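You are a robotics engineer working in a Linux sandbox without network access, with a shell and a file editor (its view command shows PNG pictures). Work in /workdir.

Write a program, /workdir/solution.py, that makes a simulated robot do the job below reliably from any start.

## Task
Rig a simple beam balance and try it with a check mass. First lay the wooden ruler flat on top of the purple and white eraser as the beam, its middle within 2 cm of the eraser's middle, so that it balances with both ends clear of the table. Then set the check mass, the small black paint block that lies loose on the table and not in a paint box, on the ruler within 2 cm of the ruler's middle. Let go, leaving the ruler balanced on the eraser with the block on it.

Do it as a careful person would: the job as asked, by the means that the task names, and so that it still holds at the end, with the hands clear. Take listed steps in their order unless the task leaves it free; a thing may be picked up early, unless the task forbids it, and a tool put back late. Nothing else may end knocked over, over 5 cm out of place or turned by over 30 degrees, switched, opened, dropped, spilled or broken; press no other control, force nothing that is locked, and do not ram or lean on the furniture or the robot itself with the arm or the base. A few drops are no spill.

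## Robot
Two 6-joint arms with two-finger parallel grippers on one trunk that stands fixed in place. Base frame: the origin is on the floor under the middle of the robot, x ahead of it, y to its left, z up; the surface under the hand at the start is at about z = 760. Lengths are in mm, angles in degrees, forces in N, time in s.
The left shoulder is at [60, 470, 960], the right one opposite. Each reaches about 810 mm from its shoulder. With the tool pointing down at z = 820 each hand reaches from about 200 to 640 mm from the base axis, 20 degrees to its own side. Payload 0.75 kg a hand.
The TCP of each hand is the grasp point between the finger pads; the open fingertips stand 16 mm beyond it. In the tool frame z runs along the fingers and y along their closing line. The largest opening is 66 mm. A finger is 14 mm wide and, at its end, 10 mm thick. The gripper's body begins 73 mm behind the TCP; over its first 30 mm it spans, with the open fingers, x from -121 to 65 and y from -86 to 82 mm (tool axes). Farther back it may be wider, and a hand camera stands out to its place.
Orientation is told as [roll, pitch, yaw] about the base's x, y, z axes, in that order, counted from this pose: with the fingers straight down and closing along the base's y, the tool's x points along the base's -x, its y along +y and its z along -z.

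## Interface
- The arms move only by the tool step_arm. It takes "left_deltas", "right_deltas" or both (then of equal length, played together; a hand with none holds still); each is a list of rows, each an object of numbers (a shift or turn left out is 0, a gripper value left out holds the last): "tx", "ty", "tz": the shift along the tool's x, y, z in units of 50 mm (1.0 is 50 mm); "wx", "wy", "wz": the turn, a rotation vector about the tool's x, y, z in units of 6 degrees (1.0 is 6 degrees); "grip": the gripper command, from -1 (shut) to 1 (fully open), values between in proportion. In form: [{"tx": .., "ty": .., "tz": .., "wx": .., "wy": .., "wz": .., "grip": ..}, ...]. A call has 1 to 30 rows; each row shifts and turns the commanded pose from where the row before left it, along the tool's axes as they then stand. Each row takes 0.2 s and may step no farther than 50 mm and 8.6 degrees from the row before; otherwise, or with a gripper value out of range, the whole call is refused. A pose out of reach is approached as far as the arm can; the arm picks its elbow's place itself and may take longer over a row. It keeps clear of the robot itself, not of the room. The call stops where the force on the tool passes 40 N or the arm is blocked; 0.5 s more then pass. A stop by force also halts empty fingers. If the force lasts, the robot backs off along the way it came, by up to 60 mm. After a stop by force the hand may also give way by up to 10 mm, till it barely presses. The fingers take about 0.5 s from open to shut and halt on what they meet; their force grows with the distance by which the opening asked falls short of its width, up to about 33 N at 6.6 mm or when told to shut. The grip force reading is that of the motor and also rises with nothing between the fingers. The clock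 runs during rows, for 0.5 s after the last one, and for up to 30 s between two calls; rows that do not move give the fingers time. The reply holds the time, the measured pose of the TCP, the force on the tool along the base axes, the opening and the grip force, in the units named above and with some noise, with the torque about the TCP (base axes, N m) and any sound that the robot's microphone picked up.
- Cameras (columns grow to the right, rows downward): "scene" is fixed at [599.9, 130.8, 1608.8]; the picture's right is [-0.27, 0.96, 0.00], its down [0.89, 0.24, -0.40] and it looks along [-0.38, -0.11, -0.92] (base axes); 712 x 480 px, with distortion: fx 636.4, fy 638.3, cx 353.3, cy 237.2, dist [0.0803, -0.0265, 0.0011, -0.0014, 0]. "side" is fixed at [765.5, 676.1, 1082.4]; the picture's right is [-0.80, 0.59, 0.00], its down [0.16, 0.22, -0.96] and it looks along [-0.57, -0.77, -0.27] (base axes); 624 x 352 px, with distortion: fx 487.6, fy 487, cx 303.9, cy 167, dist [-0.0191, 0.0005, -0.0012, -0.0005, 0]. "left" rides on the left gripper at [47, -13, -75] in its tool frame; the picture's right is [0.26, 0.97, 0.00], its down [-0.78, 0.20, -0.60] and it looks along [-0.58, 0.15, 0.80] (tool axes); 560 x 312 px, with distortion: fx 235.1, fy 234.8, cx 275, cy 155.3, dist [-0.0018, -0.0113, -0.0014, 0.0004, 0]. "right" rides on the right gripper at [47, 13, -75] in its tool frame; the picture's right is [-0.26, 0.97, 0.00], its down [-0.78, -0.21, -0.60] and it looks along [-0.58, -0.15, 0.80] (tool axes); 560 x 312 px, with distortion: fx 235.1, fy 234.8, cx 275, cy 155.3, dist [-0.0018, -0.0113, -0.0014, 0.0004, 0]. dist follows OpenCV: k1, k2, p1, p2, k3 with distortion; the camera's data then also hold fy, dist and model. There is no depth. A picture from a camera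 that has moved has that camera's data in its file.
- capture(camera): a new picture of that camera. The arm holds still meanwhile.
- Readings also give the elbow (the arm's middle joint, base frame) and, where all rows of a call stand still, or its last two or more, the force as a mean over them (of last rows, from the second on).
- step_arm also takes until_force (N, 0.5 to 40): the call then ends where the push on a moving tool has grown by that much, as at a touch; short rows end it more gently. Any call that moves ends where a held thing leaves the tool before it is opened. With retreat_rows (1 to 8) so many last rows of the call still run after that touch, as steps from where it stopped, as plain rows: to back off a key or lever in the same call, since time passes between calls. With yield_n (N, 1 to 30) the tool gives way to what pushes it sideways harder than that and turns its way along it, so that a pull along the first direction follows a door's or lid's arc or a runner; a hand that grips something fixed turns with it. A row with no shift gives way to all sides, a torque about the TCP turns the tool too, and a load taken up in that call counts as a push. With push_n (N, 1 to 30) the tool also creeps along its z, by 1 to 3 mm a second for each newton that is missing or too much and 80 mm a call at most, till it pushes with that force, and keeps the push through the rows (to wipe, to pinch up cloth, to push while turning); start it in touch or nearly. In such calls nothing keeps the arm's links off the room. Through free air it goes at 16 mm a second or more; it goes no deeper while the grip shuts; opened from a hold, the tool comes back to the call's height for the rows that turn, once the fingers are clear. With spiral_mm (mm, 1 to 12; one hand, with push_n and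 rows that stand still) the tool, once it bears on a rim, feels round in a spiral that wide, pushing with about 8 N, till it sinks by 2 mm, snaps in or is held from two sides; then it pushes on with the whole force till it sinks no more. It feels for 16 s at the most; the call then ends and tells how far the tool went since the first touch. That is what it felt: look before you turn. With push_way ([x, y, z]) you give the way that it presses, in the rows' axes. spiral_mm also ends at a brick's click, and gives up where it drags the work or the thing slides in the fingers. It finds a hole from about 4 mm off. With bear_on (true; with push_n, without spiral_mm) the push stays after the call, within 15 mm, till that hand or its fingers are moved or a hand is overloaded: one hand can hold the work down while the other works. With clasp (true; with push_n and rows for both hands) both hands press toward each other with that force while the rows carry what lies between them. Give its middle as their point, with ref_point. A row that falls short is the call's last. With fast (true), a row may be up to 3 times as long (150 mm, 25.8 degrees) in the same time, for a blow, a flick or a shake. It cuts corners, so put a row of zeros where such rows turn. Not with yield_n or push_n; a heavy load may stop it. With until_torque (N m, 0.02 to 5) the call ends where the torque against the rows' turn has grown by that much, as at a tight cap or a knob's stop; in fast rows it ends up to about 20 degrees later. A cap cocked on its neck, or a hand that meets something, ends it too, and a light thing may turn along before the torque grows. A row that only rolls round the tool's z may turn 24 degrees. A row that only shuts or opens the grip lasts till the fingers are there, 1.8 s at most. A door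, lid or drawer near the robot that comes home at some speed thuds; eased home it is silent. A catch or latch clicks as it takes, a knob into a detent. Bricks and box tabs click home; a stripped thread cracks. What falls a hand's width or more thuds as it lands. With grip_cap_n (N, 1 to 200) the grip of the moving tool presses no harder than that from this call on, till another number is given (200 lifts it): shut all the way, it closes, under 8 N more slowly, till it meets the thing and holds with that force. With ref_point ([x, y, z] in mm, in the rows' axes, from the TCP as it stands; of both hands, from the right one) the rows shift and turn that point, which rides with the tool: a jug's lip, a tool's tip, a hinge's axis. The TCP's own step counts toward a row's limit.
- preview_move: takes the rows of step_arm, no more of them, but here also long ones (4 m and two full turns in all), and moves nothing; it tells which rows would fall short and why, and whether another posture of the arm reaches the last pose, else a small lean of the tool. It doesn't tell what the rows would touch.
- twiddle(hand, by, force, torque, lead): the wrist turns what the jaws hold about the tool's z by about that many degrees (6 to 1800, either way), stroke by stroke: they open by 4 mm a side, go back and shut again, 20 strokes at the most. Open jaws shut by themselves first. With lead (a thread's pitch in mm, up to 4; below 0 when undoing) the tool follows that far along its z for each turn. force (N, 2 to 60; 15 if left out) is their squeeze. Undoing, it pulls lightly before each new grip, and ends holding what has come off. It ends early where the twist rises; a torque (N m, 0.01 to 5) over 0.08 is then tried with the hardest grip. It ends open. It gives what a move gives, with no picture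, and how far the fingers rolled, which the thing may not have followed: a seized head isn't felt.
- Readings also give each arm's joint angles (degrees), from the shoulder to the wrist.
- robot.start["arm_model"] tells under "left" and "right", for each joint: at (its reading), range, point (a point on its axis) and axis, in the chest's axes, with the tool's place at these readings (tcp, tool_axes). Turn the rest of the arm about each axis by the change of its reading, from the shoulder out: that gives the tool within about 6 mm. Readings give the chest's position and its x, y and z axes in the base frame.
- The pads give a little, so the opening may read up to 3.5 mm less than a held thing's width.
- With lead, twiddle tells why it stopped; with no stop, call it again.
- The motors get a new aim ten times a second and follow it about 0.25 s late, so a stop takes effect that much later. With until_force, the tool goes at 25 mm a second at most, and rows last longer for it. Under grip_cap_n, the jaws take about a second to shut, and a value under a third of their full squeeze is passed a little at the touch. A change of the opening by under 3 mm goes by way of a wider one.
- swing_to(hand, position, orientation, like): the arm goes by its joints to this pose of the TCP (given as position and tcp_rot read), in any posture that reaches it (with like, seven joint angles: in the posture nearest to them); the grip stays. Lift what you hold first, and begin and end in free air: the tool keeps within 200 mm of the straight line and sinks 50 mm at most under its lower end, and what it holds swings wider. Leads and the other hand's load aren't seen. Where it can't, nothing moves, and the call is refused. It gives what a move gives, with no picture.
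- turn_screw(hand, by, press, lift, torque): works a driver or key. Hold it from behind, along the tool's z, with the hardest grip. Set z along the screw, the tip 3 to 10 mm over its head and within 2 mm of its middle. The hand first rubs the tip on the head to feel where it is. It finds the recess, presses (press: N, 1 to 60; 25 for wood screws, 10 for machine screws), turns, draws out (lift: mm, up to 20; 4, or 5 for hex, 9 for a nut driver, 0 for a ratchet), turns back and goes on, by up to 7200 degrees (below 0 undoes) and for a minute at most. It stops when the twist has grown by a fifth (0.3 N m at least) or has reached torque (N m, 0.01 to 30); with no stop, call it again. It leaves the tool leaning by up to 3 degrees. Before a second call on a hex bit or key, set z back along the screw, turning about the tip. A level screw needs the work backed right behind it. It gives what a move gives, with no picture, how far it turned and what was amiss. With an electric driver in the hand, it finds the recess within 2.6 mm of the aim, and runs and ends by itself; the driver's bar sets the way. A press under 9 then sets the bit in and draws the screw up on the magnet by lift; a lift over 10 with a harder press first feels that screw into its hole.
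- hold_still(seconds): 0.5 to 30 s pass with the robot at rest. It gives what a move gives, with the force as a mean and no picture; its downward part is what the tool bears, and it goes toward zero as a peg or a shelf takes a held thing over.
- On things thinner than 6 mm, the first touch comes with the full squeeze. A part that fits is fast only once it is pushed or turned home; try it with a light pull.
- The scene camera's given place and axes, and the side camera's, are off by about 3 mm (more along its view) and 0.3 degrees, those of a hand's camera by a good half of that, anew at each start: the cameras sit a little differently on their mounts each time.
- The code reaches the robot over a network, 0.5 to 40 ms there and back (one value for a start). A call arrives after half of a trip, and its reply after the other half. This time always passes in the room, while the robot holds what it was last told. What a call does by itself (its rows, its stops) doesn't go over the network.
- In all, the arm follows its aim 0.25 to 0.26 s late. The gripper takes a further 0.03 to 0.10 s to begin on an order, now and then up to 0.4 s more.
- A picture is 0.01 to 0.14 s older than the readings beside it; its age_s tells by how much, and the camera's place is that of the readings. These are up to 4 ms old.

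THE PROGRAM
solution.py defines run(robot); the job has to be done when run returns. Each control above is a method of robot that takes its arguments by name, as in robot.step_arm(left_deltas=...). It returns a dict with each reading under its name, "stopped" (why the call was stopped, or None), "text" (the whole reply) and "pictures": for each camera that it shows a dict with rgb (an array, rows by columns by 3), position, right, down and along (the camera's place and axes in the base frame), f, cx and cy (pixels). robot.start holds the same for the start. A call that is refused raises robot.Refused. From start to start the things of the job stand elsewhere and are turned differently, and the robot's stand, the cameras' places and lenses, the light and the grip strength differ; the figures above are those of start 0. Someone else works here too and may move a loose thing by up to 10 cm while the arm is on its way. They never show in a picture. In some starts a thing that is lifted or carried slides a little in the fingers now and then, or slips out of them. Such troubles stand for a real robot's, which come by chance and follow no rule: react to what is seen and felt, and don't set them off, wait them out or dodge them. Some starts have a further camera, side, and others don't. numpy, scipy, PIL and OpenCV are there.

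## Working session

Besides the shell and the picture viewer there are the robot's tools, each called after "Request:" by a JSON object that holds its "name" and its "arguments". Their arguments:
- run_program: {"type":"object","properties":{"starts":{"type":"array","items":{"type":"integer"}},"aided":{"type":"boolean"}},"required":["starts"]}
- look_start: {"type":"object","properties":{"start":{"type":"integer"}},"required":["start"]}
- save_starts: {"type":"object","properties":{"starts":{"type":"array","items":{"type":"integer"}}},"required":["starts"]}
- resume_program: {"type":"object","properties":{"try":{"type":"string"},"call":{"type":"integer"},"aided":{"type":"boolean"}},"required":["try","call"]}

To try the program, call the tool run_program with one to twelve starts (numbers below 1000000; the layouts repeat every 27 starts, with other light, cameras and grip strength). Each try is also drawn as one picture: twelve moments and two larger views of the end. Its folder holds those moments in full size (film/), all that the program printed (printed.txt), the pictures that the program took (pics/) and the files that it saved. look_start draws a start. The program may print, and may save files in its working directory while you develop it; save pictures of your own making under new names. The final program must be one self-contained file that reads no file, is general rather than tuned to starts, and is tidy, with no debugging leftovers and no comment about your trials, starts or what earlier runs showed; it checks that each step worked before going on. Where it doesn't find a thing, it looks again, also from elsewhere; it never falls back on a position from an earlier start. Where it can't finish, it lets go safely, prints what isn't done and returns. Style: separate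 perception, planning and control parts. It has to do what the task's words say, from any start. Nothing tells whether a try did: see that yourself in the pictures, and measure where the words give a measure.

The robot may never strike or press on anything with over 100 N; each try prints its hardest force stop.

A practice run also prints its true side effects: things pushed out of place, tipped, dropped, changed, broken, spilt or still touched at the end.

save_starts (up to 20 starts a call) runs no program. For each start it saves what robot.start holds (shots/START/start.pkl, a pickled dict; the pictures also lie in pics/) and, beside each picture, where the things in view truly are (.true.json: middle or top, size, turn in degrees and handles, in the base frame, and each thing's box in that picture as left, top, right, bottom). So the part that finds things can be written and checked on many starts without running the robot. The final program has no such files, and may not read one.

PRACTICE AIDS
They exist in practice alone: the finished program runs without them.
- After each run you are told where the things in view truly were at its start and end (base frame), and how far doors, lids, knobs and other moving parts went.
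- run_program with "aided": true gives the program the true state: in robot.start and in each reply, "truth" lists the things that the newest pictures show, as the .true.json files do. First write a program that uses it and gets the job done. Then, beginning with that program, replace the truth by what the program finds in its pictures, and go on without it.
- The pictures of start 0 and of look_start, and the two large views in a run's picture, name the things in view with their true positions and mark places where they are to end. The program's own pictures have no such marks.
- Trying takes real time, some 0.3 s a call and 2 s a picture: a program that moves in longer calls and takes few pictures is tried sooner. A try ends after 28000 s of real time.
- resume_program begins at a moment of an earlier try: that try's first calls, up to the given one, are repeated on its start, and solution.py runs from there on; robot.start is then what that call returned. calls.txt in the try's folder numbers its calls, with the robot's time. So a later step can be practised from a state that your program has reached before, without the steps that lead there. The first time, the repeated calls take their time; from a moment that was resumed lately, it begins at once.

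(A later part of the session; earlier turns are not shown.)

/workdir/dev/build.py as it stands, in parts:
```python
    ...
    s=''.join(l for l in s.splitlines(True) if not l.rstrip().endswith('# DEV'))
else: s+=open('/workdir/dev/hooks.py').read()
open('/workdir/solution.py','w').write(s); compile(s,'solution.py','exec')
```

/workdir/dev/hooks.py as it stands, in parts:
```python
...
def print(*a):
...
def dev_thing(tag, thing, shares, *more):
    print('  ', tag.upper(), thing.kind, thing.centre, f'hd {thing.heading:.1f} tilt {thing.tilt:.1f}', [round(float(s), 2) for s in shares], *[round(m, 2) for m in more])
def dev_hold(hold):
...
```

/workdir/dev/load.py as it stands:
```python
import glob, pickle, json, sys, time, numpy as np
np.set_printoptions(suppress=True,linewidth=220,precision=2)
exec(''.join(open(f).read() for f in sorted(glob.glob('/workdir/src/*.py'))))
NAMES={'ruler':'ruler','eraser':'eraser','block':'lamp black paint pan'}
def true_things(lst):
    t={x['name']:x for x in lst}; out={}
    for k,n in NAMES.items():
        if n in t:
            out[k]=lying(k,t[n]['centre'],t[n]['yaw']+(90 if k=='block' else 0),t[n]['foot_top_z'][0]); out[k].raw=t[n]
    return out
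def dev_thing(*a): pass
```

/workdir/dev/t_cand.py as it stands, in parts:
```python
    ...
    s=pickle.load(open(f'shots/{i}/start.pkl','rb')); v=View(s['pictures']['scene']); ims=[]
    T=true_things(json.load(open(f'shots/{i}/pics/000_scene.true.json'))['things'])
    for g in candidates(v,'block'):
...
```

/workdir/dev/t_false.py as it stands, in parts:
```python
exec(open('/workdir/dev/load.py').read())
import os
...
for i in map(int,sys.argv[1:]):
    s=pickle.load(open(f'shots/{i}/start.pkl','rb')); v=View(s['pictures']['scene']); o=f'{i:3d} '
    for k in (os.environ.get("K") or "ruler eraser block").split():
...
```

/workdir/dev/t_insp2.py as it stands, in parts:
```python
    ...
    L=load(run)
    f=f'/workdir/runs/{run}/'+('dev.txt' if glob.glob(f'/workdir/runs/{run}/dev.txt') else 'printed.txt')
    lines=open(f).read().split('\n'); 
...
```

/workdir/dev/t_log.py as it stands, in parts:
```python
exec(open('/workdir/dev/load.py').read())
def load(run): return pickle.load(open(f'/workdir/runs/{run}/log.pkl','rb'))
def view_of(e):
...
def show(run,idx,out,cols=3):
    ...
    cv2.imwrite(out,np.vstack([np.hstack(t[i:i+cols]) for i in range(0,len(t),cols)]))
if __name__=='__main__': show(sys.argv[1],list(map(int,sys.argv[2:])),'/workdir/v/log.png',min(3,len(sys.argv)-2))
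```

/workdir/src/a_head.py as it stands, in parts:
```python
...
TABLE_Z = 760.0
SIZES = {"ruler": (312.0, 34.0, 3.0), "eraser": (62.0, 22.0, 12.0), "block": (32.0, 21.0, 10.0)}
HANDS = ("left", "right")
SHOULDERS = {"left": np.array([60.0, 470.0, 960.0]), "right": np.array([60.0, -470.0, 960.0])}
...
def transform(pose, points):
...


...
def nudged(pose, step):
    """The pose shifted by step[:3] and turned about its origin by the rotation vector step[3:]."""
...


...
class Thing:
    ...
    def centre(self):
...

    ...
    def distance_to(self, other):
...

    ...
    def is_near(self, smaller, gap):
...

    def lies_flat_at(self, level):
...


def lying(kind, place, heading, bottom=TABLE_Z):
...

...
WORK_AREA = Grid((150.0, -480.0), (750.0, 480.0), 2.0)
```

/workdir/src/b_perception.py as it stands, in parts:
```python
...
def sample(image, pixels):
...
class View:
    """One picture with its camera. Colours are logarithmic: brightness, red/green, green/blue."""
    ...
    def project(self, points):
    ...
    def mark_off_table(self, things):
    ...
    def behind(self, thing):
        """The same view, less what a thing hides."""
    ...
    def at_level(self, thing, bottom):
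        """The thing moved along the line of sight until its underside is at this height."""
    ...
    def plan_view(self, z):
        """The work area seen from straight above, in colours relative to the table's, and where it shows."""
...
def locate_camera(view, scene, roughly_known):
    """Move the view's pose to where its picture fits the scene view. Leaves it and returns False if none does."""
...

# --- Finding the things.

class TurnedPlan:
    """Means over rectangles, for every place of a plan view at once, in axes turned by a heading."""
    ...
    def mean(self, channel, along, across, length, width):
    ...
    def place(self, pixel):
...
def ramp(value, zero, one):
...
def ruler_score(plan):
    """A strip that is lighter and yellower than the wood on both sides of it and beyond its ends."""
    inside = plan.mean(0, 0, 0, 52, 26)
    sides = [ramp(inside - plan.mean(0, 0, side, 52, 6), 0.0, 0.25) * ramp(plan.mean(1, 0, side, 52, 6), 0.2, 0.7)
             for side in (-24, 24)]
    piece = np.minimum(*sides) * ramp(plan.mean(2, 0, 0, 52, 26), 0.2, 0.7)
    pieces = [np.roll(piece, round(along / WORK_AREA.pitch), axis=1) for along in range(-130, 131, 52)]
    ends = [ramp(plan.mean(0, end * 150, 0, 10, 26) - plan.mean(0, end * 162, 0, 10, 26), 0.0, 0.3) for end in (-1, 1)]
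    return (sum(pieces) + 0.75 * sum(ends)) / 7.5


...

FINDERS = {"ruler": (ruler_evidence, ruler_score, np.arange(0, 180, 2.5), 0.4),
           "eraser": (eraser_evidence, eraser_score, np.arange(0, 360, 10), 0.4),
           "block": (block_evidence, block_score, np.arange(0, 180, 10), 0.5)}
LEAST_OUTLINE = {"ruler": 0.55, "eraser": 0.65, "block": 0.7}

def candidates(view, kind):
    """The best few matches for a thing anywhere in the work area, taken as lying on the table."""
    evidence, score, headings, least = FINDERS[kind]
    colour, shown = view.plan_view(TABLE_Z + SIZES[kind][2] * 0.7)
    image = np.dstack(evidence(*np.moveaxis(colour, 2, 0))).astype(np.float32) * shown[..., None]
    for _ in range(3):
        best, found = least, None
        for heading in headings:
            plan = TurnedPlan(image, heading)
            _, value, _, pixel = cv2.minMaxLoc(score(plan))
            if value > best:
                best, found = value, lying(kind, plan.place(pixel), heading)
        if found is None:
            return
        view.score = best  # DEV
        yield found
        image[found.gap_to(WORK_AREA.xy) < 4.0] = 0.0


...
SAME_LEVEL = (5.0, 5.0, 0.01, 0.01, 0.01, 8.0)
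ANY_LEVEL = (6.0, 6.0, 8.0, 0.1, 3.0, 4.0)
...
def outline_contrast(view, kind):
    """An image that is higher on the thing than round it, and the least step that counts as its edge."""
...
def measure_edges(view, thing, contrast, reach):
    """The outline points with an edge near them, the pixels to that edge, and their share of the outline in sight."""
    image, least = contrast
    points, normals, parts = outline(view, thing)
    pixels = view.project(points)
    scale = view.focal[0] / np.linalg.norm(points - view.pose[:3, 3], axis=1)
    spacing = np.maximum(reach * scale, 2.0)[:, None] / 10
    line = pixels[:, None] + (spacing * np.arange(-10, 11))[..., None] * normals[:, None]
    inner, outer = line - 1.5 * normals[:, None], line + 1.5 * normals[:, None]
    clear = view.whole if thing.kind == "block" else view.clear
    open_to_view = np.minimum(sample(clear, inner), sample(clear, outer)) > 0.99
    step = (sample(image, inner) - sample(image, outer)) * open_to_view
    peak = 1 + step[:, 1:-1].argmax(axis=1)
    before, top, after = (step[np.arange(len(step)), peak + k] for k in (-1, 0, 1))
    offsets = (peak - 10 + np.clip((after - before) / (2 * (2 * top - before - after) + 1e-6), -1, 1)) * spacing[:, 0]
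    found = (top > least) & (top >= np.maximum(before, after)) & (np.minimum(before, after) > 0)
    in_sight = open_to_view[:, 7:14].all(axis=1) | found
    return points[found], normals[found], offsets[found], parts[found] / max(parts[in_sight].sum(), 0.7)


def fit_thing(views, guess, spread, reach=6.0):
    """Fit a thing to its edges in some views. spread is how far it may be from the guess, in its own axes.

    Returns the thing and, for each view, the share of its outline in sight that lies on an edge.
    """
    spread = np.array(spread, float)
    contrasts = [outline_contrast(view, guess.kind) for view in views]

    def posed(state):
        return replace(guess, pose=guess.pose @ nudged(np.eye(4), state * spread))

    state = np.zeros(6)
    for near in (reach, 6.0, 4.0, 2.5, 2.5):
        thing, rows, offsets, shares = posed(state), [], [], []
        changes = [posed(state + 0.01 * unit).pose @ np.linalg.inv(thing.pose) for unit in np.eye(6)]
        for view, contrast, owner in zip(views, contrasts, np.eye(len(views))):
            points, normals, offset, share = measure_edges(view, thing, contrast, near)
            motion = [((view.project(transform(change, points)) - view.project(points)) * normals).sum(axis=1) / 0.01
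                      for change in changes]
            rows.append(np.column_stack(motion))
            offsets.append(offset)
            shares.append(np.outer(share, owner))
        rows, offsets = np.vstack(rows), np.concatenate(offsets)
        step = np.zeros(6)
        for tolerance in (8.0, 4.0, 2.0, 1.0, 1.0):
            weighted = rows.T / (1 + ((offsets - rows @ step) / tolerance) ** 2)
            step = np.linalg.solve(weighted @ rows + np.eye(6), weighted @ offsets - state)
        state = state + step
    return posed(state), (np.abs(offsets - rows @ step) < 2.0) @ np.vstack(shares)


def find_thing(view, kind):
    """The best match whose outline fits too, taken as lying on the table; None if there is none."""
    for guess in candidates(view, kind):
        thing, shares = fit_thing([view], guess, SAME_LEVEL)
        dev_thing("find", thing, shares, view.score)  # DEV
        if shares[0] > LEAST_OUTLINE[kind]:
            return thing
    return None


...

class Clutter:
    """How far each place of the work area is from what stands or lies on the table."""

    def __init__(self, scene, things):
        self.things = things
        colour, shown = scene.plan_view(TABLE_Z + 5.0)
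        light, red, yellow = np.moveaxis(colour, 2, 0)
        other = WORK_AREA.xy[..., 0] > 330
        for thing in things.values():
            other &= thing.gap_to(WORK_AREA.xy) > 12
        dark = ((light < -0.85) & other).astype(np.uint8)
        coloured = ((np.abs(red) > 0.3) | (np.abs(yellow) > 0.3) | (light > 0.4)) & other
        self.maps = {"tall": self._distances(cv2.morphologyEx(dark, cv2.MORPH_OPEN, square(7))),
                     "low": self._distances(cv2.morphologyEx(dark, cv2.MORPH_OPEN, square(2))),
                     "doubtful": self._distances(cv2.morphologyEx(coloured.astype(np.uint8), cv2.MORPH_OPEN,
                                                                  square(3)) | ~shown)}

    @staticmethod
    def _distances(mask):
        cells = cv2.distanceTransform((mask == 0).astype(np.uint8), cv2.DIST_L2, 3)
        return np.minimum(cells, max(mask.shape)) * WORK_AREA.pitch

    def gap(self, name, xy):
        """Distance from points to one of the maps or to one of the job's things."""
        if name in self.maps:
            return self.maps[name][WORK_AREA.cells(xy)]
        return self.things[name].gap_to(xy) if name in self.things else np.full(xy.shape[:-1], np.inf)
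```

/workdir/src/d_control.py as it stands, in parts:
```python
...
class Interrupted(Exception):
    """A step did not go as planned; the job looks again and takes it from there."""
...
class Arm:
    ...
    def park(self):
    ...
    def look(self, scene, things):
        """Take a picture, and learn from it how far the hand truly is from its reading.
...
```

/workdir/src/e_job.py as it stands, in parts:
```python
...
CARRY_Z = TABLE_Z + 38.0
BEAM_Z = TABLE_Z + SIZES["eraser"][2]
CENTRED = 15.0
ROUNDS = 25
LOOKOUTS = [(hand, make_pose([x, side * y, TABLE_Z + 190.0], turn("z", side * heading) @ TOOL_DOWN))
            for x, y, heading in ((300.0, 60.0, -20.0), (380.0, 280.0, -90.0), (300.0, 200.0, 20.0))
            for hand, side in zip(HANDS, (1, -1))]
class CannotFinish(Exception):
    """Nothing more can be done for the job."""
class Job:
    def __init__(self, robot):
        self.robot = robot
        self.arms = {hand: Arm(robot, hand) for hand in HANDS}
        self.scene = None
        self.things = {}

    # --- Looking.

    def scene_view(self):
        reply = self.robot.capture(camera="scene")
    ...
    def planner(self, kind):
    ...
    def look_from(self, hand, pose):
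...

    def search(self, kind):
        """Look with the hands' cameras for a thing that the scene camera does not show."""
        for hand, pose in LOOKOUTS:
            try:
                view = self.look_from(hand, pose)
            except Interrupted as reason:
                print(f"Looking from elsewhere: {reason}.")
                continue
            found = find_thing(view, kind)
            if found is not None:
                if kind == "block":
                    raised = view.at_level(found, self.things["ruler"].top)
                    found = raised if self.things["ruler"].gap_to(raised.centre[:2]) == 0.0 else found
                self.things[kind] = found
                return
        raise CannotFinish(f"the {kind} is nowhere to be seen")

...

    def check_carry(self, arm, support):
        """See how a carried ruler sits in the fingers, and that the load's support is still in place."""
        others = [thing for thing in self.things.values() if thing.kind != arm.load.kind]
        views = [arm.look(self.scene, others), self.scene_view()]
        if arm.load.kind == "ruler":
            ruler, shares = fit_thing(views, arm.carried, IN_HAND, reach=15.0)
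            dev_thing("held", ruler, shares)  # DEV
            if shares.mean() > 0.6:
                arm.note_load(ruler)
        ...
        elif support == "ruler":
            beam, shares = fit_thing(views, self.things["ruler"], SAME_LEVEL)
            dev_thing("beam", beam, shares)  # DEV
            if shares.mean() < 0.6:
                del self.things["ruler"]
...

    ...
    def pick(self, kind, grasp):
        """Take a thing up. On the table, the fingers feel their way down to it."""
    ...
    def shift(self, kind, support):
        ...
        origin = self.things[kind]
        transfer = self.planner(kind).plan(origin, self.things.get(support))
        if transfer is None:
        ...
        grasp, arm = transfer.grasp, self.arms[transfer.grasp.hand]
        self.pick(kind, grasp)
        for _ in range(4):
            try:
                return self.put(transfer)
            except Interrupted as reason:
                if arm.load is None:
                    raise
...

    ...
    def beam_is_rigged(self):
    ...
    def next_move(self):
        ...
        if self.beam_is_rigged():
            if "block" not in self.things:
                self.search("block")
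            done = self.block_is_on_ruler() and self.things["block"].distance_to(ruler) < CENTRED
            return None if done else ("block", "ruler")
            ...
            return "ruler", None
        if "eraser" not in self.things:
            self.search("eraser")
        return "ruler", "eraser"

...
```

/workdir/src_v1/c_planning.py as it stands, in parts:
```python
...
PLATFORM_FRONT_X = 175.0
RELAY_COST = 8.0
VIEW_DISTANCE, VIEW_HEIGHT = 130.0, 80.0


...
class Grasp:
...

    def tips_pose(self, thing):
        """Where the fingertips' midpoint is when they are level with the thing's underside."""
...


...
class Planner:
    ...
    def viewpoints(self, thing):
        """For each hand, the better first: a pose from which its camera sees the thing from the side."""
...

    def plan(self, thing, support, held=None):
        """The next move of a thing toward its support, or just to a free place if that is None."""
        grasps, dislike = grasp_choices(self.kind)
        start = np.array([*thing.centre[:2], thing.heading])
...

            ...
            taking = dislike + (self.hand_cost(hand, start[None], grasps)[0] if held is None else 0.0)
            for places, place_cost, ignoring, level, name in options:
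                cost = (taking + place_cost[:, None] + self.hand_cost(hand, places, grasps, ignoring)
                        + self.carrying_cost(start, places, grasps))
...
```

```bash
cd /workdir; grep -v '^   \. ' runs/007_start13/dev.txt | cut -c1-150 | head -44; python3 dev/t_log.py 007_start13 3 4 5
```

```text
      TRUE ruler [367.0, 97.0, 761.0] -161.0 0
      TRUE eraser [312.0, -34.0, 766.0] 114.0 0
      TRUE block [318.0, -179.0, 765.0] -133.0 0
  SCENE 0
   FIND ruler [374.1 100.6 761.5] hd 19.1 tilt 0.0 [0.96] 0.9
   FIND eraser [320.0 -31.4 766.0] hd 114.5 tilt 0.0 [1.0] 0.87
   FIND block [ 325.8 -177.9  765.0] hd 135.7 tilt 0.0 [1.0] 0.99
PLAN ruler left turn/offset/lean 0.0 -10.0 0.0 -> eraser [320.0 -31.4 773.5] 55
  LOOK 1 left True 0.99 0.03 2.0 err [ 6.4  3.5  1.6 -1.5  1.5  2.8] at [392.5 104.5 836.2]
  SCENE 2
   CONFIRM ruler [374.7 100.5 761.5] hd 19.1 tilt 0.0 [0.99, 0.96]
      TRUE ruler [420.0, 151.0, 761.0] -158.0 0
  LOOK 3 left True 0.69 0.07 0.0 err [ 6.6  4.2  1.2 -1.4  1.4  3.2] at [384.1 105.0 773.9]
  SCENE 4
   CONFIRM ruler [372.3 101.7 761.5] hd 4.7 tilt 0.0 [0.16, 0.15]
Looking again: the ruler is no longer where it was.
  SCENE 5
   FIND ruler [408.7 147.0 761.5] hd 21.8 tilt 0.0 [0.59] 0.87
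   FIND eraser [320.1 -31.5 766.0] hd 114.5 tilt 0.0 [1.0] 0.87
   FIND block [ 326.1 -177.8  765.0] hd 137.3 tilt 0.0 [1.0] 0.99
PLAN ruler left turn/offset/lean 0.0 10.0 0.0 -> eraser [320.1 -31.5 773.5] -55
  LOOK 6 left True 0.98 0.05 2.0 err [ 6.2  3.9  1.4 -1.6  1.4  2.9] at [402.5 140.6 835.8]
  SCENE 7
   CONFIRM ruler [408.5 146.6 761.5] hd 21.8 tilt 0.0 [0.57, 0.46]
Looking again: the ruler is no longer where it was.
  SCENE 8
   FIND ruler [408.6 147.0 761.5] hd 21.8 tilt 0.0 [0.59] 0.86
   FIND eraser [320.0 -31.4 766.0] hd 114.4 tilt 0.0 [1.0] 0.87
   FIND block [ 326.0 -177.9  765.0] hd 136.9 tilt 0.0 [1.0] 0.99
PLAN ruler left turn/offset/lean 0.0 10.0 0.0 -> eraser [320.0 -31.4 773.5] -56
  LOOK 9 left True 0.98 0.06 0.0 err [ 6.2  3.9  1.4 -1.6  1.3  2.9] at [401.7 141.7 834.4]
  SCENE 10
   CONFIRM ruler [408.5 146.7 761.5] hd 21.8 tilt 0.0 [0.57, 0.47]
Looking again: the ruler is no longer where it was.
  SCENE 11
   FIND ruler [404.2 145.1 761.5] hd 21.8 tilt 0.0 [0.57] 0.87
   FIND eraser [320.0 -31.4 766.0] hd 114.6 tilt 0.0 [1.0] 0.87
   FIND block [ 326.1 -177.9  765.0] hd 137.1 tilt 0.0 [1.0] 0.99
PLAN ruler left turn/offset/lean 0.0 10.0 0.0 -> eraser [320.0 -31.4 773.5] -55
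  LOOK 12 left True 0.98 0.05 0.0 err [ 6.2  3.8  1.3 -1.6  1.4  2.9] at [398.9 137.1 834.2]
  SCENE 13
   CONFIRM ruler [404.8 145.2 761.5] hd 21.7 tilt 0.0 [0.57, 0.43]
Looking again: the ruler is no longer where it was.
  SCENE 14
```

View /workdir/runs/007_start13/film.png

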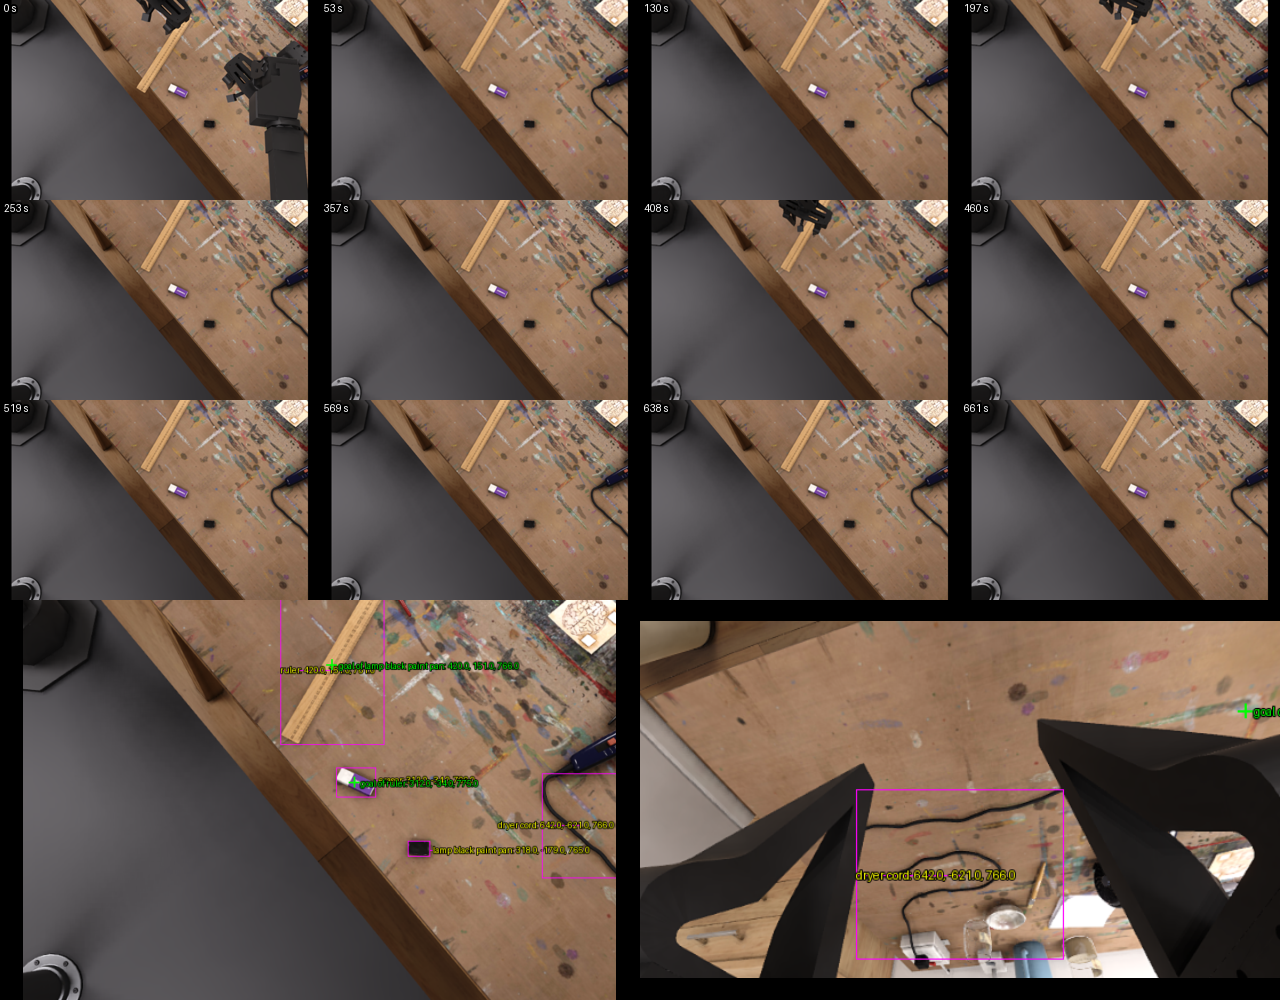

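```bash
cd /workdir && grep -h "CONFIRM\|HELD\|BEAM\|released\|INSPECT" runs/007_start2/dev.txt runs/007_start26/dev.txt | cut -c1-120; grep -h "LOOK" runs/007_start2/dev.txt runs/007_start26/dev.txt | awk '{print $4,$5,$6,$7}' | tr '\n' '|'
```

```text
   CONFIRM ruler [378.6 109.1 761.5] hd 77.7 tilt 0.0 [1.0, 1.0]
   CONFIRM ruler [378.6 109.1 761.5] hd 77.7 tilt 0.0 [0.0, 0.0]
   CONFIRM ruler [388.0  30.1 761.5] hd 77.8 tilt 0.0 [1.0, 1.0]
   CONFIRM ruler [388.2  30.1 761.5] hd 77.8 tilt 0.0 [1.0, 1.0]
   CONFIRM ruler [388.1  30.0 761.5] hd 77.8 tilt 0.0 [1.0, 1.0]
   HELD ruler [484.1  96.2 825.2] hd -3.2 tilt 2.2 [0.89, 0.69]
   HELD ruler [481.6 104.5 788.9] hd -3.9 tilt 0.2 [1.0, 0.61]
   released [-0.7  0.7  0.5]
   INSPECT ruler [479.8 104.6 772.1] hd 176.4 tilt 0.2 [1.0, 1.0]
   INSPECT eraser [480.4 103.9 766.0] hd 176.4 tilt 0.0 [0.0, 0.0]
   CONFIRM block [ 434.9 -116.0  765.0] hd -11.9 tilt 0.0 [0.85]
   CONFIRM block [ 435.0 -115.9  765.0] hd -11.6 tilt 0.0 [0.78]
   CONFIRM block [ 434.9 -116.0  765.0] hd -12.7 tilt 0.0 [0.72]
   released [-0.3  0.8  0.4]
   INSPECT ruler [479.9 104.6 772.2] hd 176.4 tilt 0.2 [1.0, 1.0]
   INSPECT eraser [480.4 103.9 766.0] hd 176.4 tilt 0.0 [0.0, 0.0]
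   CONFIRM block [349.5 -14.9 765.0] hd 152.1 tilt 0.0 [0.96]
   CONFIRM block [349.4 -15.0 765.0] hd 152.5 tilt 0.0 [0.93]
   CONFIRM block [349.3 -15.0 765.0] hd 154.0 tilt 0.0 [0.77]
   BEAM ruler [479.6 104.6 773.5] hd 176.4 tilt 0.0 [0.99, 0.66]
   BEAM ruler [479.2 104.6 773.5] hd 176.3 tilt 0.0 [0.99, 0.91]
   released [-2.1  0.4  0.7]
   INSPECT ruler [479.8 104.6 772.1] hd 176.4 tilt 0.2 [1.0, 1.0]
   INSPECT eraser [480.4 103.9 766.0] hd 176.4 tilt 0.0 [0.0, 0.0]
   INSPECT block [478.1 105.4 779.8] hd 172.0 tilt 0.5 [1.0, 1.0]
   CONFIRM ruler [373.8 219.5 761.5] hd 5.2 tilt 0.0 [1.0, 1.0]
   CONFIRM ruler [376.1 224.1 761.5] hd 7.2 tilt 0.0 [0.29, 0.06]
   CONFIRM ruler [417.7 170.2 761.5] hd 7.3 tilt 0.0 [0.95, 0.99]
   CONFIRM ruler [417.7 170.1 761.5] hd 7.3 tilt 0.0 [0.92, 0.97]
   CONFIRM ruler [417.6 170.1 761.5] hd 7.4 tilt 0.0 [0.92, 0.69]
   CONFIRM ruler [412.7 174.1 761.5] hd 6.7 tilt 0.0 [0.9, 1.0]
   CONFIRM ruler [412.6 174.0 761.5] hd 6.7 tilt 0.0 [0.93, 1.0]
   CONFIRM ruler [412.6 174.0 761.5] hd 6.7 tilt 0.0 [0.93, 0.69]
   HELD ruler [391.4  91.0 818.5] hd 75.0 tilt 1.7 [0.99, 1.0]
   HELD ruler [385.8  92.6 788.8] hd 75.2 tilt 0.4 [1.0, 1.0]
   released [-0.6  1.0 -0.5]
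   INSPECT ruler [385.7  95.1 772.1] hd 75.3 tilt 0.2 [0.99, 1.0]
   INSPECT eraser [385.9  94.0 766.0] hd -89.7 tilt 0.0 [0.0, 0.0]
   CONFIRM block [ 359.1 -168.5  765.0] hd 107.5 tilt 0.0 [0.83]
   CONFIRM block [ 359.0 -168.6  765.0] hd 107.2 tilt 0.0 [0.85]
   CONFIRM block [ 358.9 -168.5  765.0] hd 106.0 tilt 0.0 [0.83]
   BEAM ruler [385.2  95.1 773.5] hd 75.3 tilt 0.0 [0.75, 1.0]
   BEAM ruler [385.3  95.0 773.5] hd 75.3 tilt 0.0 [0.64, 0.99]
   released [-1.1 -0.7 -0.6]
   INSPECT ruler [385.7  95.0 771.9] hd 75.4 tilt 0.2 [0.99, 0.9]
   INSPECT eraser [385.9  94.0 766.0] hd -89.7 tilt 0.0 [0.0, 0.0]
   INSPECT block [384.4  92.7 778.8] hd 61.5 tilt 1.0 [0.94, 1.0]
True 0.88 0.05 2.0|True 0.68 0.12 0.0|True 0.89 0.03 2.0|True 0.84 0.07 0.0|True 0.8 0.12 0.0|True 0.97 0.04 2.0|True 0.9 0.05 0.0|True 0.96 0.01 2.0|True 0.99 0.02 2.0|True 0.97 0.04 0.0|True 0.93 0.06 0.0|True 0.74 0.05 2.0|True 0.78 0.08 0.0|True 0.96 0.01 0.0|True 0.94 0.02 2.0|True 0.95 0.04 0.0|True 0.94 0.09 0.0|True 1.0 0.04 2.0|True 0.96 0.04 0.0|True 0.96 0.01 2.0|True 0.95 0.03 2.0|True 0.76 0.07 0.0|True 0.96 0.02 2.0|True 0.96 0.04 0.0|True 0.96 0.06 0.0|True 0.96 0.02 0.0|True 0.96 0.04 0.0|True 0.97 0.05 0.0|True 0.77 0.07 2.0|True 0.77 0.1 0.0|True 0.97 0.02 2.0|True 0.96 0.07 2.0|True 1.0 0.07 0.0|True 0.97 0.15 0.0|True 0.88 0.03 2.0|True 0.94 0.05 0.0|True 0.97 0.02 0.0|
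```

```bash
cd /workdir && python3 - <<'EOF'
def sub(path, old, new):
    s=open(path).read(); assert s.count(old)==1,(path,old,s.count(old)); open(path,'w').write(s.replace(old,new))
def between(path, start, end, new):
    s=open(path).read(); a=s.index(start); b=s.index(end,a) if end else len(s); open(path,'w').write(s[:a]+new+s[b:])
A='src/a_head.py'; B='src/b_perception.py'; C='src/c_planning.py'; D='src/d_control.py'; E='src/e_job.py'
sub(A,'''HANDS = ("left", "right")''','''BEAM_Z = TABLE_Z + SIZES["eraser"][2]
HANDS = ("left", "right")''')
sub(E,'''BEAM_Z = TABLE_Z + SIZES["eraser"][2]
''','')
sub(B,'''    ends = [ramp(plan.mean(0, end * 150, 0, 10, 26) - plan.mean(0, end * 162, 0, 10, 26), 0.0, 0.3) for end in (-1, 1)]
''','''    ends = [ramp(plan.mean(0, end * 150, 0, 10, 26) - plan.mean(0, end * 162, 0, 10, 26), 0.0, 0.3)
            * ramp(plan.mean(IN_SIGHT, end * 162, 0, 10, 26), 0.7, 1.0) for end in (-1, 1)]
''')
sub(B,'''# --- Finding the things.

''','''# --- Finding the things. A finder turns colours into channels of evidence and scores a template on them.

IN_SIGHT = -1  # the channel that tells where the table is not hidden


''')
sub(B,'np.arange(0, 180, 2.5), 0.4)','np.arange(0, 180, 2.5), 0.3)')
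sub(B,'''    colour, shown = view.plan_view(TABLE_Z + SIZES[kind][2] * 0.7)
    image = np.dstack(evidence(*np.moveaxis(colour, 2, 0))).astype(np.float32) * shown[..., None]
''','''    level = TABLE_Z + SIZES[kind][2] * 0.7
    colour, shown = view.plan_view(level)
    in_sight = sample(view.clear, view.project(WORK_AREA.points(level)))
    image = np.dstack([*evidence(*np.moveaxis(colour, 2, 0)), in_sight]).astype(np.float32) * shown[..., None]
''')
sub(B,'''    """The outline points with an edge near them, the pixels to that edge, and their share of the outline in sight."""
''','''    """The outline points with an edge near them, their normals, the pixels to that edge and their parts.

    Last comes how many sides' worth of the outline is in sight.
    """
''')
sub(B,'''parts[found] / max(parts[in_sight].sum(), 0.7)''','''parts[found], parts[in_sight].sum()''')
between(B,'def fit_thing(','class Clutter','''def fit_thing(views, guess, spread, reach=6.0):
    """Fit a thing to its edges in some views. spread is how far it may be from the guess, in its own axes.

    Returns the thing and the share of its outline that lies on an edge, in the views that have it in sight.
    """
    spread = np.array(spread, float)
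    contrasts = [outline_contrast(view, guess.kind) for view in views]

    def posed(state):
        return replace(guess, pose=guess.pose @ nudged(np.eye(4), state * spread))

    state = np.zeros(6)
    for near in (reach, 6.0, 4.0, 2.5, 2.5):
        thing, rows, offsets, weights = posed(state), [], [], []
        changes = [posed(state + 0.01 * unit).pose @ np.linalg.inv(thing.pose) for unit in np.eye(6)]
        for view, contrast in zip(views, contrasts):
            points, normals, offset, parts, in_sight = measure_edges(view, thing, contrast, near)
            if in_sight > 0.7:
                motion = [view.project(transform(change, points)) - view.project(points) for change in changes]
                rows.append((np.array(motion) * normals).sum(axis=2).T / 0.01)
                offsets.append(offset)
                weights.append(parts / in_sight)
        if not rows:
            return guess, 0.0
        rows, offsets = np.vstack(rows), np.concatenate(offsets)
        step = np.zeros(6)
        for tolerance in (8.0, 4.0, 2.0, 1.0, 1.0):
            weighted = rows.T / (1 + ((offsets - rows @ step) / tolerance) ** 2)
            step = np.linalg.solve(weighted @ rows + np.eye(6), weighted @ offsets - state)
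        state = state + step
    return posed(state), (np.abs(offsets - rows @ step) < 2.0) @ np.concatenate(weights) / len(weights)


def best_fit(views, thing, levels, spread):
    """The best of the fits that start at several levels on the first view's line of sight to the thing."""
    return max((fit_thing(views, views[0].at_level(thing, level), spread) for level in levels), key=lambda fit: fit[1])


def find_thing(view, kind):
    """The best match whose outline fits too, taken as lying on the table; None if there is none."""
    for guess in candidates(view, kind):
        thing, share = best_fit([view], guess, (TABLE_Z, BEAM_Z) if kind == "ruler" else (TABLE_Z,), SAME_LEVEL)
        dev_thing("find", thing, share, view.score)  # DEV
        if share > LEAST_OUTLINE[kind]:
            return view.at_level(thing, TABLE_Z)
    return None


def fit_level(found_in, side_view, thing):
    """Find by a second view how high a thing lies and how it slopes."""
    return best_fit([found_in, side_view], thing, TABLE_Z + np.array([0.0, 7.0, 13.5]), ANY_LEVEL)


''')
sub(B,'LEAST_OUTLINE = {"ruler": 0.55,','LEAST_OUTLINE = {"ruler": 0.65,')

# planner: grasps that failed here before
sub(C,'''    def plan(self, thing, support, held=None):
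        """The next move of a thing toward its support, or just to a free place if that is None."""
''','''    def plan(self, thing, support, held=None, failed=()):
        """The next move of a thing toward its support, or just to a free place if that is None.

        held is the grasp if the thing is in a hand already; grasps like those that have failed are disliked.
        """
''')
sub(C,'''            for places, place_cost, ignoring, level, name in options:
''','''            for grasp in failed:
                taking = taking + FAILURE_COST * grasp.resembles(hand, grasps)
            for places, place_cost, ignoring, level, name in options:
''')
sub(C,'''    def tips_pose(self''','''    def resembles(self, hand, grasps):
        return (hand == self.hand) & (grasps[:, 0] == self.turn) & (np.abs(grasps[:, 1] - self.offset) < 15.0)

    def tips_pose(self''')
sub(C,'RELAY_COST = 8.0\n','RELAY_COST = 8.0\nFAILURE_COST = 4.0\n')

sub(E,'''        self.things = {}

''','''        self.things = {}
        self.found_in = {}
        self.failed_picks = []

''')
between(E,'    def search(self','    def check_carry(','''    def failed_grasps(self, thing):
        """The grasps that have failed on this thing at this place."""
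        return [grasp for tried, grasp in self.failed_picks if tried.kind == thing.kind and tried.distance_to(thing) < 10.0]

    def note(self, thing, view):
        self.things[thing.kind], self.found_in[thing.kind] = thing, view
        self.scene.mark_off_table([thing])

    def search(self, kind):
        """Look with the hands' cameras for a thing that the scene camera does not show."""
        for hand, pose in LOOKOUTS:
            try:
                view = self.look_from(hand, pose)
            except Interrupted as reason:
                print(f"Looking from elsewhere: {reason}.")
                continue
            thing = find_thing(view, kind)
            if thing is not None:
                return self.note(thing, view)
        raise CannotFinish(f"the {kind} is nowhere to be seen")

    def survey(self):
        """Find all things anew. Only an eraser that the ruler hides is taken to be where it was last seen."""
        for arm in self.arms.values():
            arm.park()
        self.scene = self.scene_view()
        last_seen, self.things = self.things.get("eraser"), {}
        for thing in [find_thing(self.scene, kind) for kind in SIZES]:
            if thing is not None and len(self.failed_grasps(thing)) < 2:
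                self.note(thing, self.scene)
        if "ruler" not in self.things:
            self.search("ruler")
        ruler = self.things["ruler"]
        if "eraser" not in self.things and last_seen is not None and ruler.is_near(last_seen, 8.0):
            self.things["eraser"] = last_seen
        if any(kind not in self.things or ruler.is_near(self.things[kind], 8.0) for kind in ("eraser", "block")):
            self.inspect()
        if "eraser" not in self.things and self.things["ruler"].lies_flat_at(TABLE_Z):
            self.search("eraser")
        if "block" not in self.things and self.beam_is_rigged():
            self.search("block")
            self.inspect()

    def inspect(self):
        """Look at the ruler from the side, to learn how high it lies and what is under it and on it."""
        for hand, pose in self.planner("ruler").viewpoints(self.things["ruler"]):
            view = self.look_from(hand, pose)
            ruler, share = fit_level(self.found_in["ruler"], view, self.things["ruler"])
            dev_thing("inspect", ruler, share)  # DEV
            if share > 0.7:
                break
        else:
            raise Interrupted("it is not to be seen how the ruler lies")
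        for level in (TABLE_Z, BEAM_Z):
            if ruler.lies_flat_at(level):
                ruler = lying("ruler", self.found_in["ruler"].at_level(ruler, level).centre, ruler.heading, level)
        self.things["ruler"] = ruler
        if "eraser" in self.things:
            eraser, share = fit_thing([self.scene.behind(ruler), view.behind(ruler)], self.things["eraser"], SAME_LEVEL)
            dev_thing("inspect", eraser, share)  # DEV
            if share > 0.75:
                self.things["eraser"] = eraser
        if "block" in self.things and ruler.is_near(self.things["block"], 15.0):
            block, share = fit_level(self.found_in["block"], view, self.things["block"])
            dev_thing("inspect", block, share)  # DEV
            if block.bottom > TABLE_Z + 2.5:
                self.things["block"] = lying("block", block.centre, block.heading, block.bottom)

    def confirm(self, arm, kind, least_share=0.6):
        """Measure a thing afresh from close by. It must still be about where it was."""
        views = [arm.look(self.scene, self.things.values())]
        if kind == "ruler":
            views.append(self.scene_view())
        thing, share = fit_thing(views, self.things[kind], SAME_LEVEL)
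        dev_thing("confirm", thing, share)  # DEV
        if share < least_share:
            raise Interrupted(f"the {kind} is not where it was seen")
        self.things[kind] = thing
        return thing

''')
s=open(E).read()
s=s.replace('ruler, shares = fit_thing(views, arm.carried','ruler, share = fit_thing(views, arm.carried').replace('dev_thing("held", ruler, shares)','dev_thing("held", ruler, share)').replace('if shares.mean() > 0.6','if share > 0.6').replace('beam, shares =','beam, share =').replace('beam, shares)','beam, share)').replace('if shares.mean() < 0.6','if share < 0.6')
open(E,'w').write(s)
sub(E,'''plan(origin, self.things.get(support))''','''plan(origin, self.things.get(support), failed=self.failed_grasps(origin))''')
sub(E,'''        self.pick(kind, grasp)
''','''        try:
            self.pick(kind, grasp)
        except Interrupted:
            self.failed_picks.append((origin, grasp))
            raise
''')
sub(E,'''            if "block" not in self.things:
                self.search("block")
''','')
sub(E,'''        if "eraser" not in self.things:
            self.search("eraser")
''','')
sub('dev/hooks.py','[round(float(s), 2) for s in shares]','round(float(shares), 2)')
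EOF
grep -n shares src/*.py
cat > dev/t_scene.py <<'EOF'
import sys; sys.path.insert(0,'/workdir/dev')
from t_log import *
import t_log
def surveys(run):
    f=f'/workdir/runs/{run}/'+('dev.txt' if glob.glob(f'/workdir/runs/{run}/dev.txt') else 'printed.txt')
    lines=open(f).read().split('\n'); js=[]; truth={}
    for n,l in enumerate(lines):
        if 'TRUE' in l: w=l.replace('[',' ').replace(']',' ').replace(',',' ').split(); truth[w[1]]=np.array(list(map(float,w[2:5])))
        if l.startswith('  SCENE'):
            nxt=[x for x in lines[n+1:n+6] if 'TRUE' not in x][0]
            if 'FIND' in nxt: js.append((int(l.split()[1]),dict(truth)))
    return js
if __name__=='__main__':
  for run in sys.argv[1:]:
    L=load(run)
    for j,truth in surveys(run)[:4]:
        v=view_of(L[j]); o=f'{run} {j:3d} '
        for k in SIZES:
            o+=k+' '
            for g in candidates(v,k):
                t,sh=best_fit([v],g,(TABLE_Z,BEAM_Z) if k=='ruler' else (TABLE_Z,),SAME_LEVEL); d=t.centre[:2]-truth[k][:2]
                o+=f'{v.score:.2f}/{sh:.2f} ({d[0]:.0f},{d[1]:.0f}) '
            o+='| '
        print(o,flush=True)
EOF
(python3 dev/t_scene.py 007_start13 007_start2 007_start26 > v/f1.txt & python3 dev/t_scene.py 006_start0 006_start1 006_start4 006_start10 > v/f2.txt; wait); cat v/f1.txt v/f2.txt
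```

```text
007_start13   0 ruler 0.90/0.99 (4,-0) | eraser 0.87/1.00 (8,3) | block 0.99/1.00 (8,1) | 
007_start13   5 ruler 0.84/1.00 (7,4) | eraser 0.87/1.00 (8,3) | block 0.99/1.00 (8,1) | 
007_start13   8 ruler 0.84/1.00 (8,4) | eraser 0.87/1.00 (8,3) | block 0.99/1.00 (8,1) | 
007_start13  11 ruler 0.84/1.00 (7,3) | eraser 0.87/1.00 (8,3) | block 0.99/1.00 (8,1) | 
007_start2   0 ruler 0.99/1.00 (2,5) | eraser 0.84/1.00 (2,5) | block 0.99/1.00 (1,5) | 
007_start2   5 ruler 1.00/1.00 (2,5) | eraser 0.84/1.00 (2,5) | block 0.99/1.00 (1,5) | 
007_start2  16 ruler 0.99/1.00 (1,5) | eraser | block 0.99/1.00 (1,5) | 
007_start2  25 ruler 0.99/1.00 (1,5) | eraser | block 0.99/0.94 (2,5) | 
007_start26   0 ruler 0.91/1.00 (8,-1) | eraser 0.91/1.00 (9,-1) | block 0.98/1.00 (9,-2) | 
007_start26   5 ruler 0.98/0.96 (8,-2) | eraser 0.91/1.00 (9,-1) | block 0.98/1.00 (9,-2) | 
007_start26  12 ruler 0.97/0.96 (8,-1) | eraser 0.91/1.00 (9,-1) | block 0.98/1.00 (9,-2) | 
007_start26  23 ruler 0.72/0.99 (8,-2) | eraser | block 0.98/1.00 (9,-2) | 
006_start0   0 ruler 0.99/1.00 (-1,5) | eraser 0.85/1.00 (-1,5) | block 0.97/0.85 (1,5) 0.69/0.35 (143,6) | 
006_start0   5 ruler 0.92/1.00 (-1,5) | eraser 0.85/1.00 (-1,5) | block 0.97/0.88 (1,5) 0.69/0.35 (143,6) | 
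006_start0  12 ruler 1.00/1.00 (-1,5) | eraser 0.85/1.00 (-1,5) | block 0.97/0.88 (0,5) 0.68/0.35 (143,6) | 
006_start0  20 ruler 1.00/1.00 (-0,5) | eraser 0.85/1.00 (-1,5) | block 0.97/0.88 (1,5) 0.68/0.37 (143,6) | 
006_start1   0 ruler 0.80/1.00 (1,4) | eraser 0.87/0.91 (1,5) | block 0.99/1.00 (1,3) 0.65/0.80 (218,554) 0.51/0.25 (85,-36) | 
006_start1  11 ruler 0.81/0.99 (1,3) | eraser | block 0.99/1.00 (1,3) 0.64/0.78 (217,554) 0.51/0.25 (86,-37) | 
006_start1  31 ruler 0.83/0.99 (1,3) | eraser | block 0.99/1.00 (1,3) 0.64/0.79 (218,554) 0.50/0.21 (87,-34) | 
006_start1  47 ruler 0.82/0.99 (1,4) | eraser | block 0.99/1.00 (1,3) 0.63/0.78 (217,554) 0.50/0.25 (85,-39) | 
006_start4   0 ruler 0.96/0.96 (8,-0) | eraser 0.82/1.00 (10,-0) | block 0.98/1.00 (7,-2) | 
006_start4   5 ruler 1.00/1.00 (8,-0) | eraser 0.82/1.00 (10,-0) | block 0.98/1.00 (7,-2) 0.50/0.35 (268,32) | 
006_start4  14 ruler 0.67/0.91 (8,-0) | eraser | block 0.98/1.00 (7,-2) | 
006_start4  23 ruler 0.58/0.87 (8,-0) | eraser | block 0.89/1.00 (16,1) | 
006_start10   0 ruler 0.99/0.99 (-6,5) | eraser 0.87/1.00 (-5,6) | block 0.98/1.00 (-4,5) | 
006_start10  11 ruler 0.70/1.00 (-4,7) | eraser | block 0.98/1.00 (-4,5) | 
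006_start10  20 ruler 0.70/1.00 (-4,7) | eraser | block 0.75/1.00 (-4,9) | 
006_start10  29 ruler 0.71/1.00 (-4,7) | eraser | block 0.98/0.96 (-6,5) | 
```

```bash
cd /workdir && sed -i 's/np.arange(0, 180, 10), 0.5)}/np.arange(0, 180, 10), 0.66)}/' src/b_perception.py && cat > dev/t_handfind.py <<'EOF'
exec(open('/workdir/dev/load.py').read())
last={}
def dev_thing(tag,t,sh,sc): last.setdefault('v',[]).append(f'{sc:.2f}/{sh:.2f}')
for i in map(int,sys.argv[1:]):
    s=pickle.load(open(f'shots/{i}/start.pkl','rb')); sc=View(s['pictures']['scene'])
    for h in HANDS:
        v=View(s['pictures'][h]); ok=locate_camera(v,sc,False)
        T=true_things(json.load(open(f'shots/{i}/pics/000_{h}.true.json'))['things']); o=f'{i:3d} {h[0]} z{v.pose[2,3]:.0f} {int(ok)} '
        TS=true_things(json.load(open(f'shots/{i}/pics/000_scene.true.json'))['things'])
        for k in SIZES:
            last.clear(); g=find_thing(v,k); t=T.get(k) or TS.get(k)
            o+=f"{k[0]}{'+' if k in T else '-'} {last.get('v','')} "
            if g is not None and t is not None:
                d=g.centre[:2]-t.centre[:2]; o+=f"({d[0]:.0f},{d[1]:.0f}){'!!!' if np.linalg.norm(d)>20 else ''}"
            o+=' | '
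        print(o.replace("'",""),flush=True)
EOF
(python3 dev/t_handfind.py $(seq 0 9) > v/f1.txt &  python3 dev/t_handfind.py $(seq 10 19) > v/f2.txt; wait); cat v/f1.txt v/f2.txt
```

```text
  0 l z1113 1 r+   | e+ [0.50/0.35]  | b+ [1.00/1.00] (1,5) | 
  0 r z995 1 r+   | e+   | b+   | 
  1 l z1093 1 r+   | e+ [0.86/1.00] (2,4) | b+   | 
  1 r z1038 1 r+   | e+   | b+ [0.87/0.38, 0.82/0.56]  | 
  2 l z1082 1 r+ [0.43/1.00] (1,5) | e+   | b+   | 
  2 r z1122 1 r+ [0.99/1.00] (1,5) | e+   | b+ [0.93/1.00] (1,5) | 
  3 l z1100 1 r+ [0.37/1.00] (1,5) | e+   | b+ [0.71/0.74] (221,542)!!! | 
  3 r z1063 1 r+   | e+   | b+ [0.86/1.00] (1,5) | 
  4 l z1036 1 r+   | e+ [0.58/0.70] (12,-5) | b+   | 
  4 r z1093 1 r+ [0.39/1.00] (8,-1) | e+   | b+ [0.99/0.96] (7,-3) | 
  5 l z1076 1 r+   | e+   | b+   | 
  5 r z1079 1 r+   | e+   | b+ [0.99/1.00] (4,5) | 
  6 l z1022 1 r+   | e+   | b+   | 
  6 r z1100 1 r+   | e+   | b+   | 
  7 l z1112 1 r+ [0.50/1.00] (-4,-7) | e+ [0.80/0.99] (-3,-1) | b+   | 
  7 r z1061 1 r+ [0.41/1.00] (-3,2) | e+   | b+ [0.99/1.00] (-3,1) | 
  8 l z1059 1 r+   | e+ [0.72/1.00] (-8,4) | b+   | 
  8 r z1123 1 r+ [0.46/1.00] (-11,4) | e+   | b+ [0.87/1.00] (-11,3) | 
  9 l z1073 1 r+ [1.00/1.00] (1,-1) | e+ [0.83/1.00] (2,-2) | b+   | 
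  9 r z1043 1 r+   | e+   | b+   | 
 10 l z1013 1 r+ [0.50/0.99] (-6,5) | e+   | b+   | 
 10 r z1070 1 r+   | e+ [0.64/0.88] (-5,4) | b+ [0.99/1.00] (-4,5) | 
 11 l z1044 1 r+   | e+   | b+ [1.00/1.00] (-3,-2) | 
 11 r z1024 1 r+   | e+   | b+ [0.89/0.98] (-3,-2) | 
 12 l z1093 1 r+   | e+ [0.84/1.00] (-6,8) | b+   | 
 12 r z1123 1 r+   | e+ [0.85/0.67] (-7,7) | b+ [0.93/1.00] (-8,7) | 
 13 l z1081 1 r+ [0.54/0.70] (25,10)!!! | e+   | b+   | 
 13 r z1057 1 r+   | e+   | b+   | 
 14 l z1024 1 r+   | e+ [0.83/1.00] (-5,-3) | b+   | 
 14 r z1103 1 r+   | e+   | b+ [0.97/1.00] (-5,-2) | 
 15 l z1096 1 r+   | e+ [0.80/1.00] (-3,8) | b+   | 
 15 r z1060 1 r+   | e+   | b+ [0.98/0.98] (-4,10) | 
 16 l z1051 1 r+   | e+ [0.59/1.00] (0,3) | b+   | 
 16 r z1039 1 r+   | e+   | b+   | 
 17 l z1053 1 r+   | e+ [0.62/1.00] (-1,3) | b+ [0.94/0.89] (-4,2) | 
 17 r z1115 1 r+   | e+ [0.78/0.91] (-2,2) | b+ [0.98/1.00] (-4,2) | 
 18 l z1083 1 r+   | e+ [0.83/1.00] (-1,5) | b+   | 
 18 r z1109 1 r+   | e+   | b+ [0.73/0.96] (-2,5) | 
 19 l z1050 1 r+ [0.47/0.93] (10,-1) | e+ [0.84/1.00] (12,-3) | b+   | 
 19 r z1102 1 r+ [0.50/1.00] (10,-4) | e+ [0.76/0.72] (12,-4) | b+ [1.00/0.98] (11,-7) | 
```

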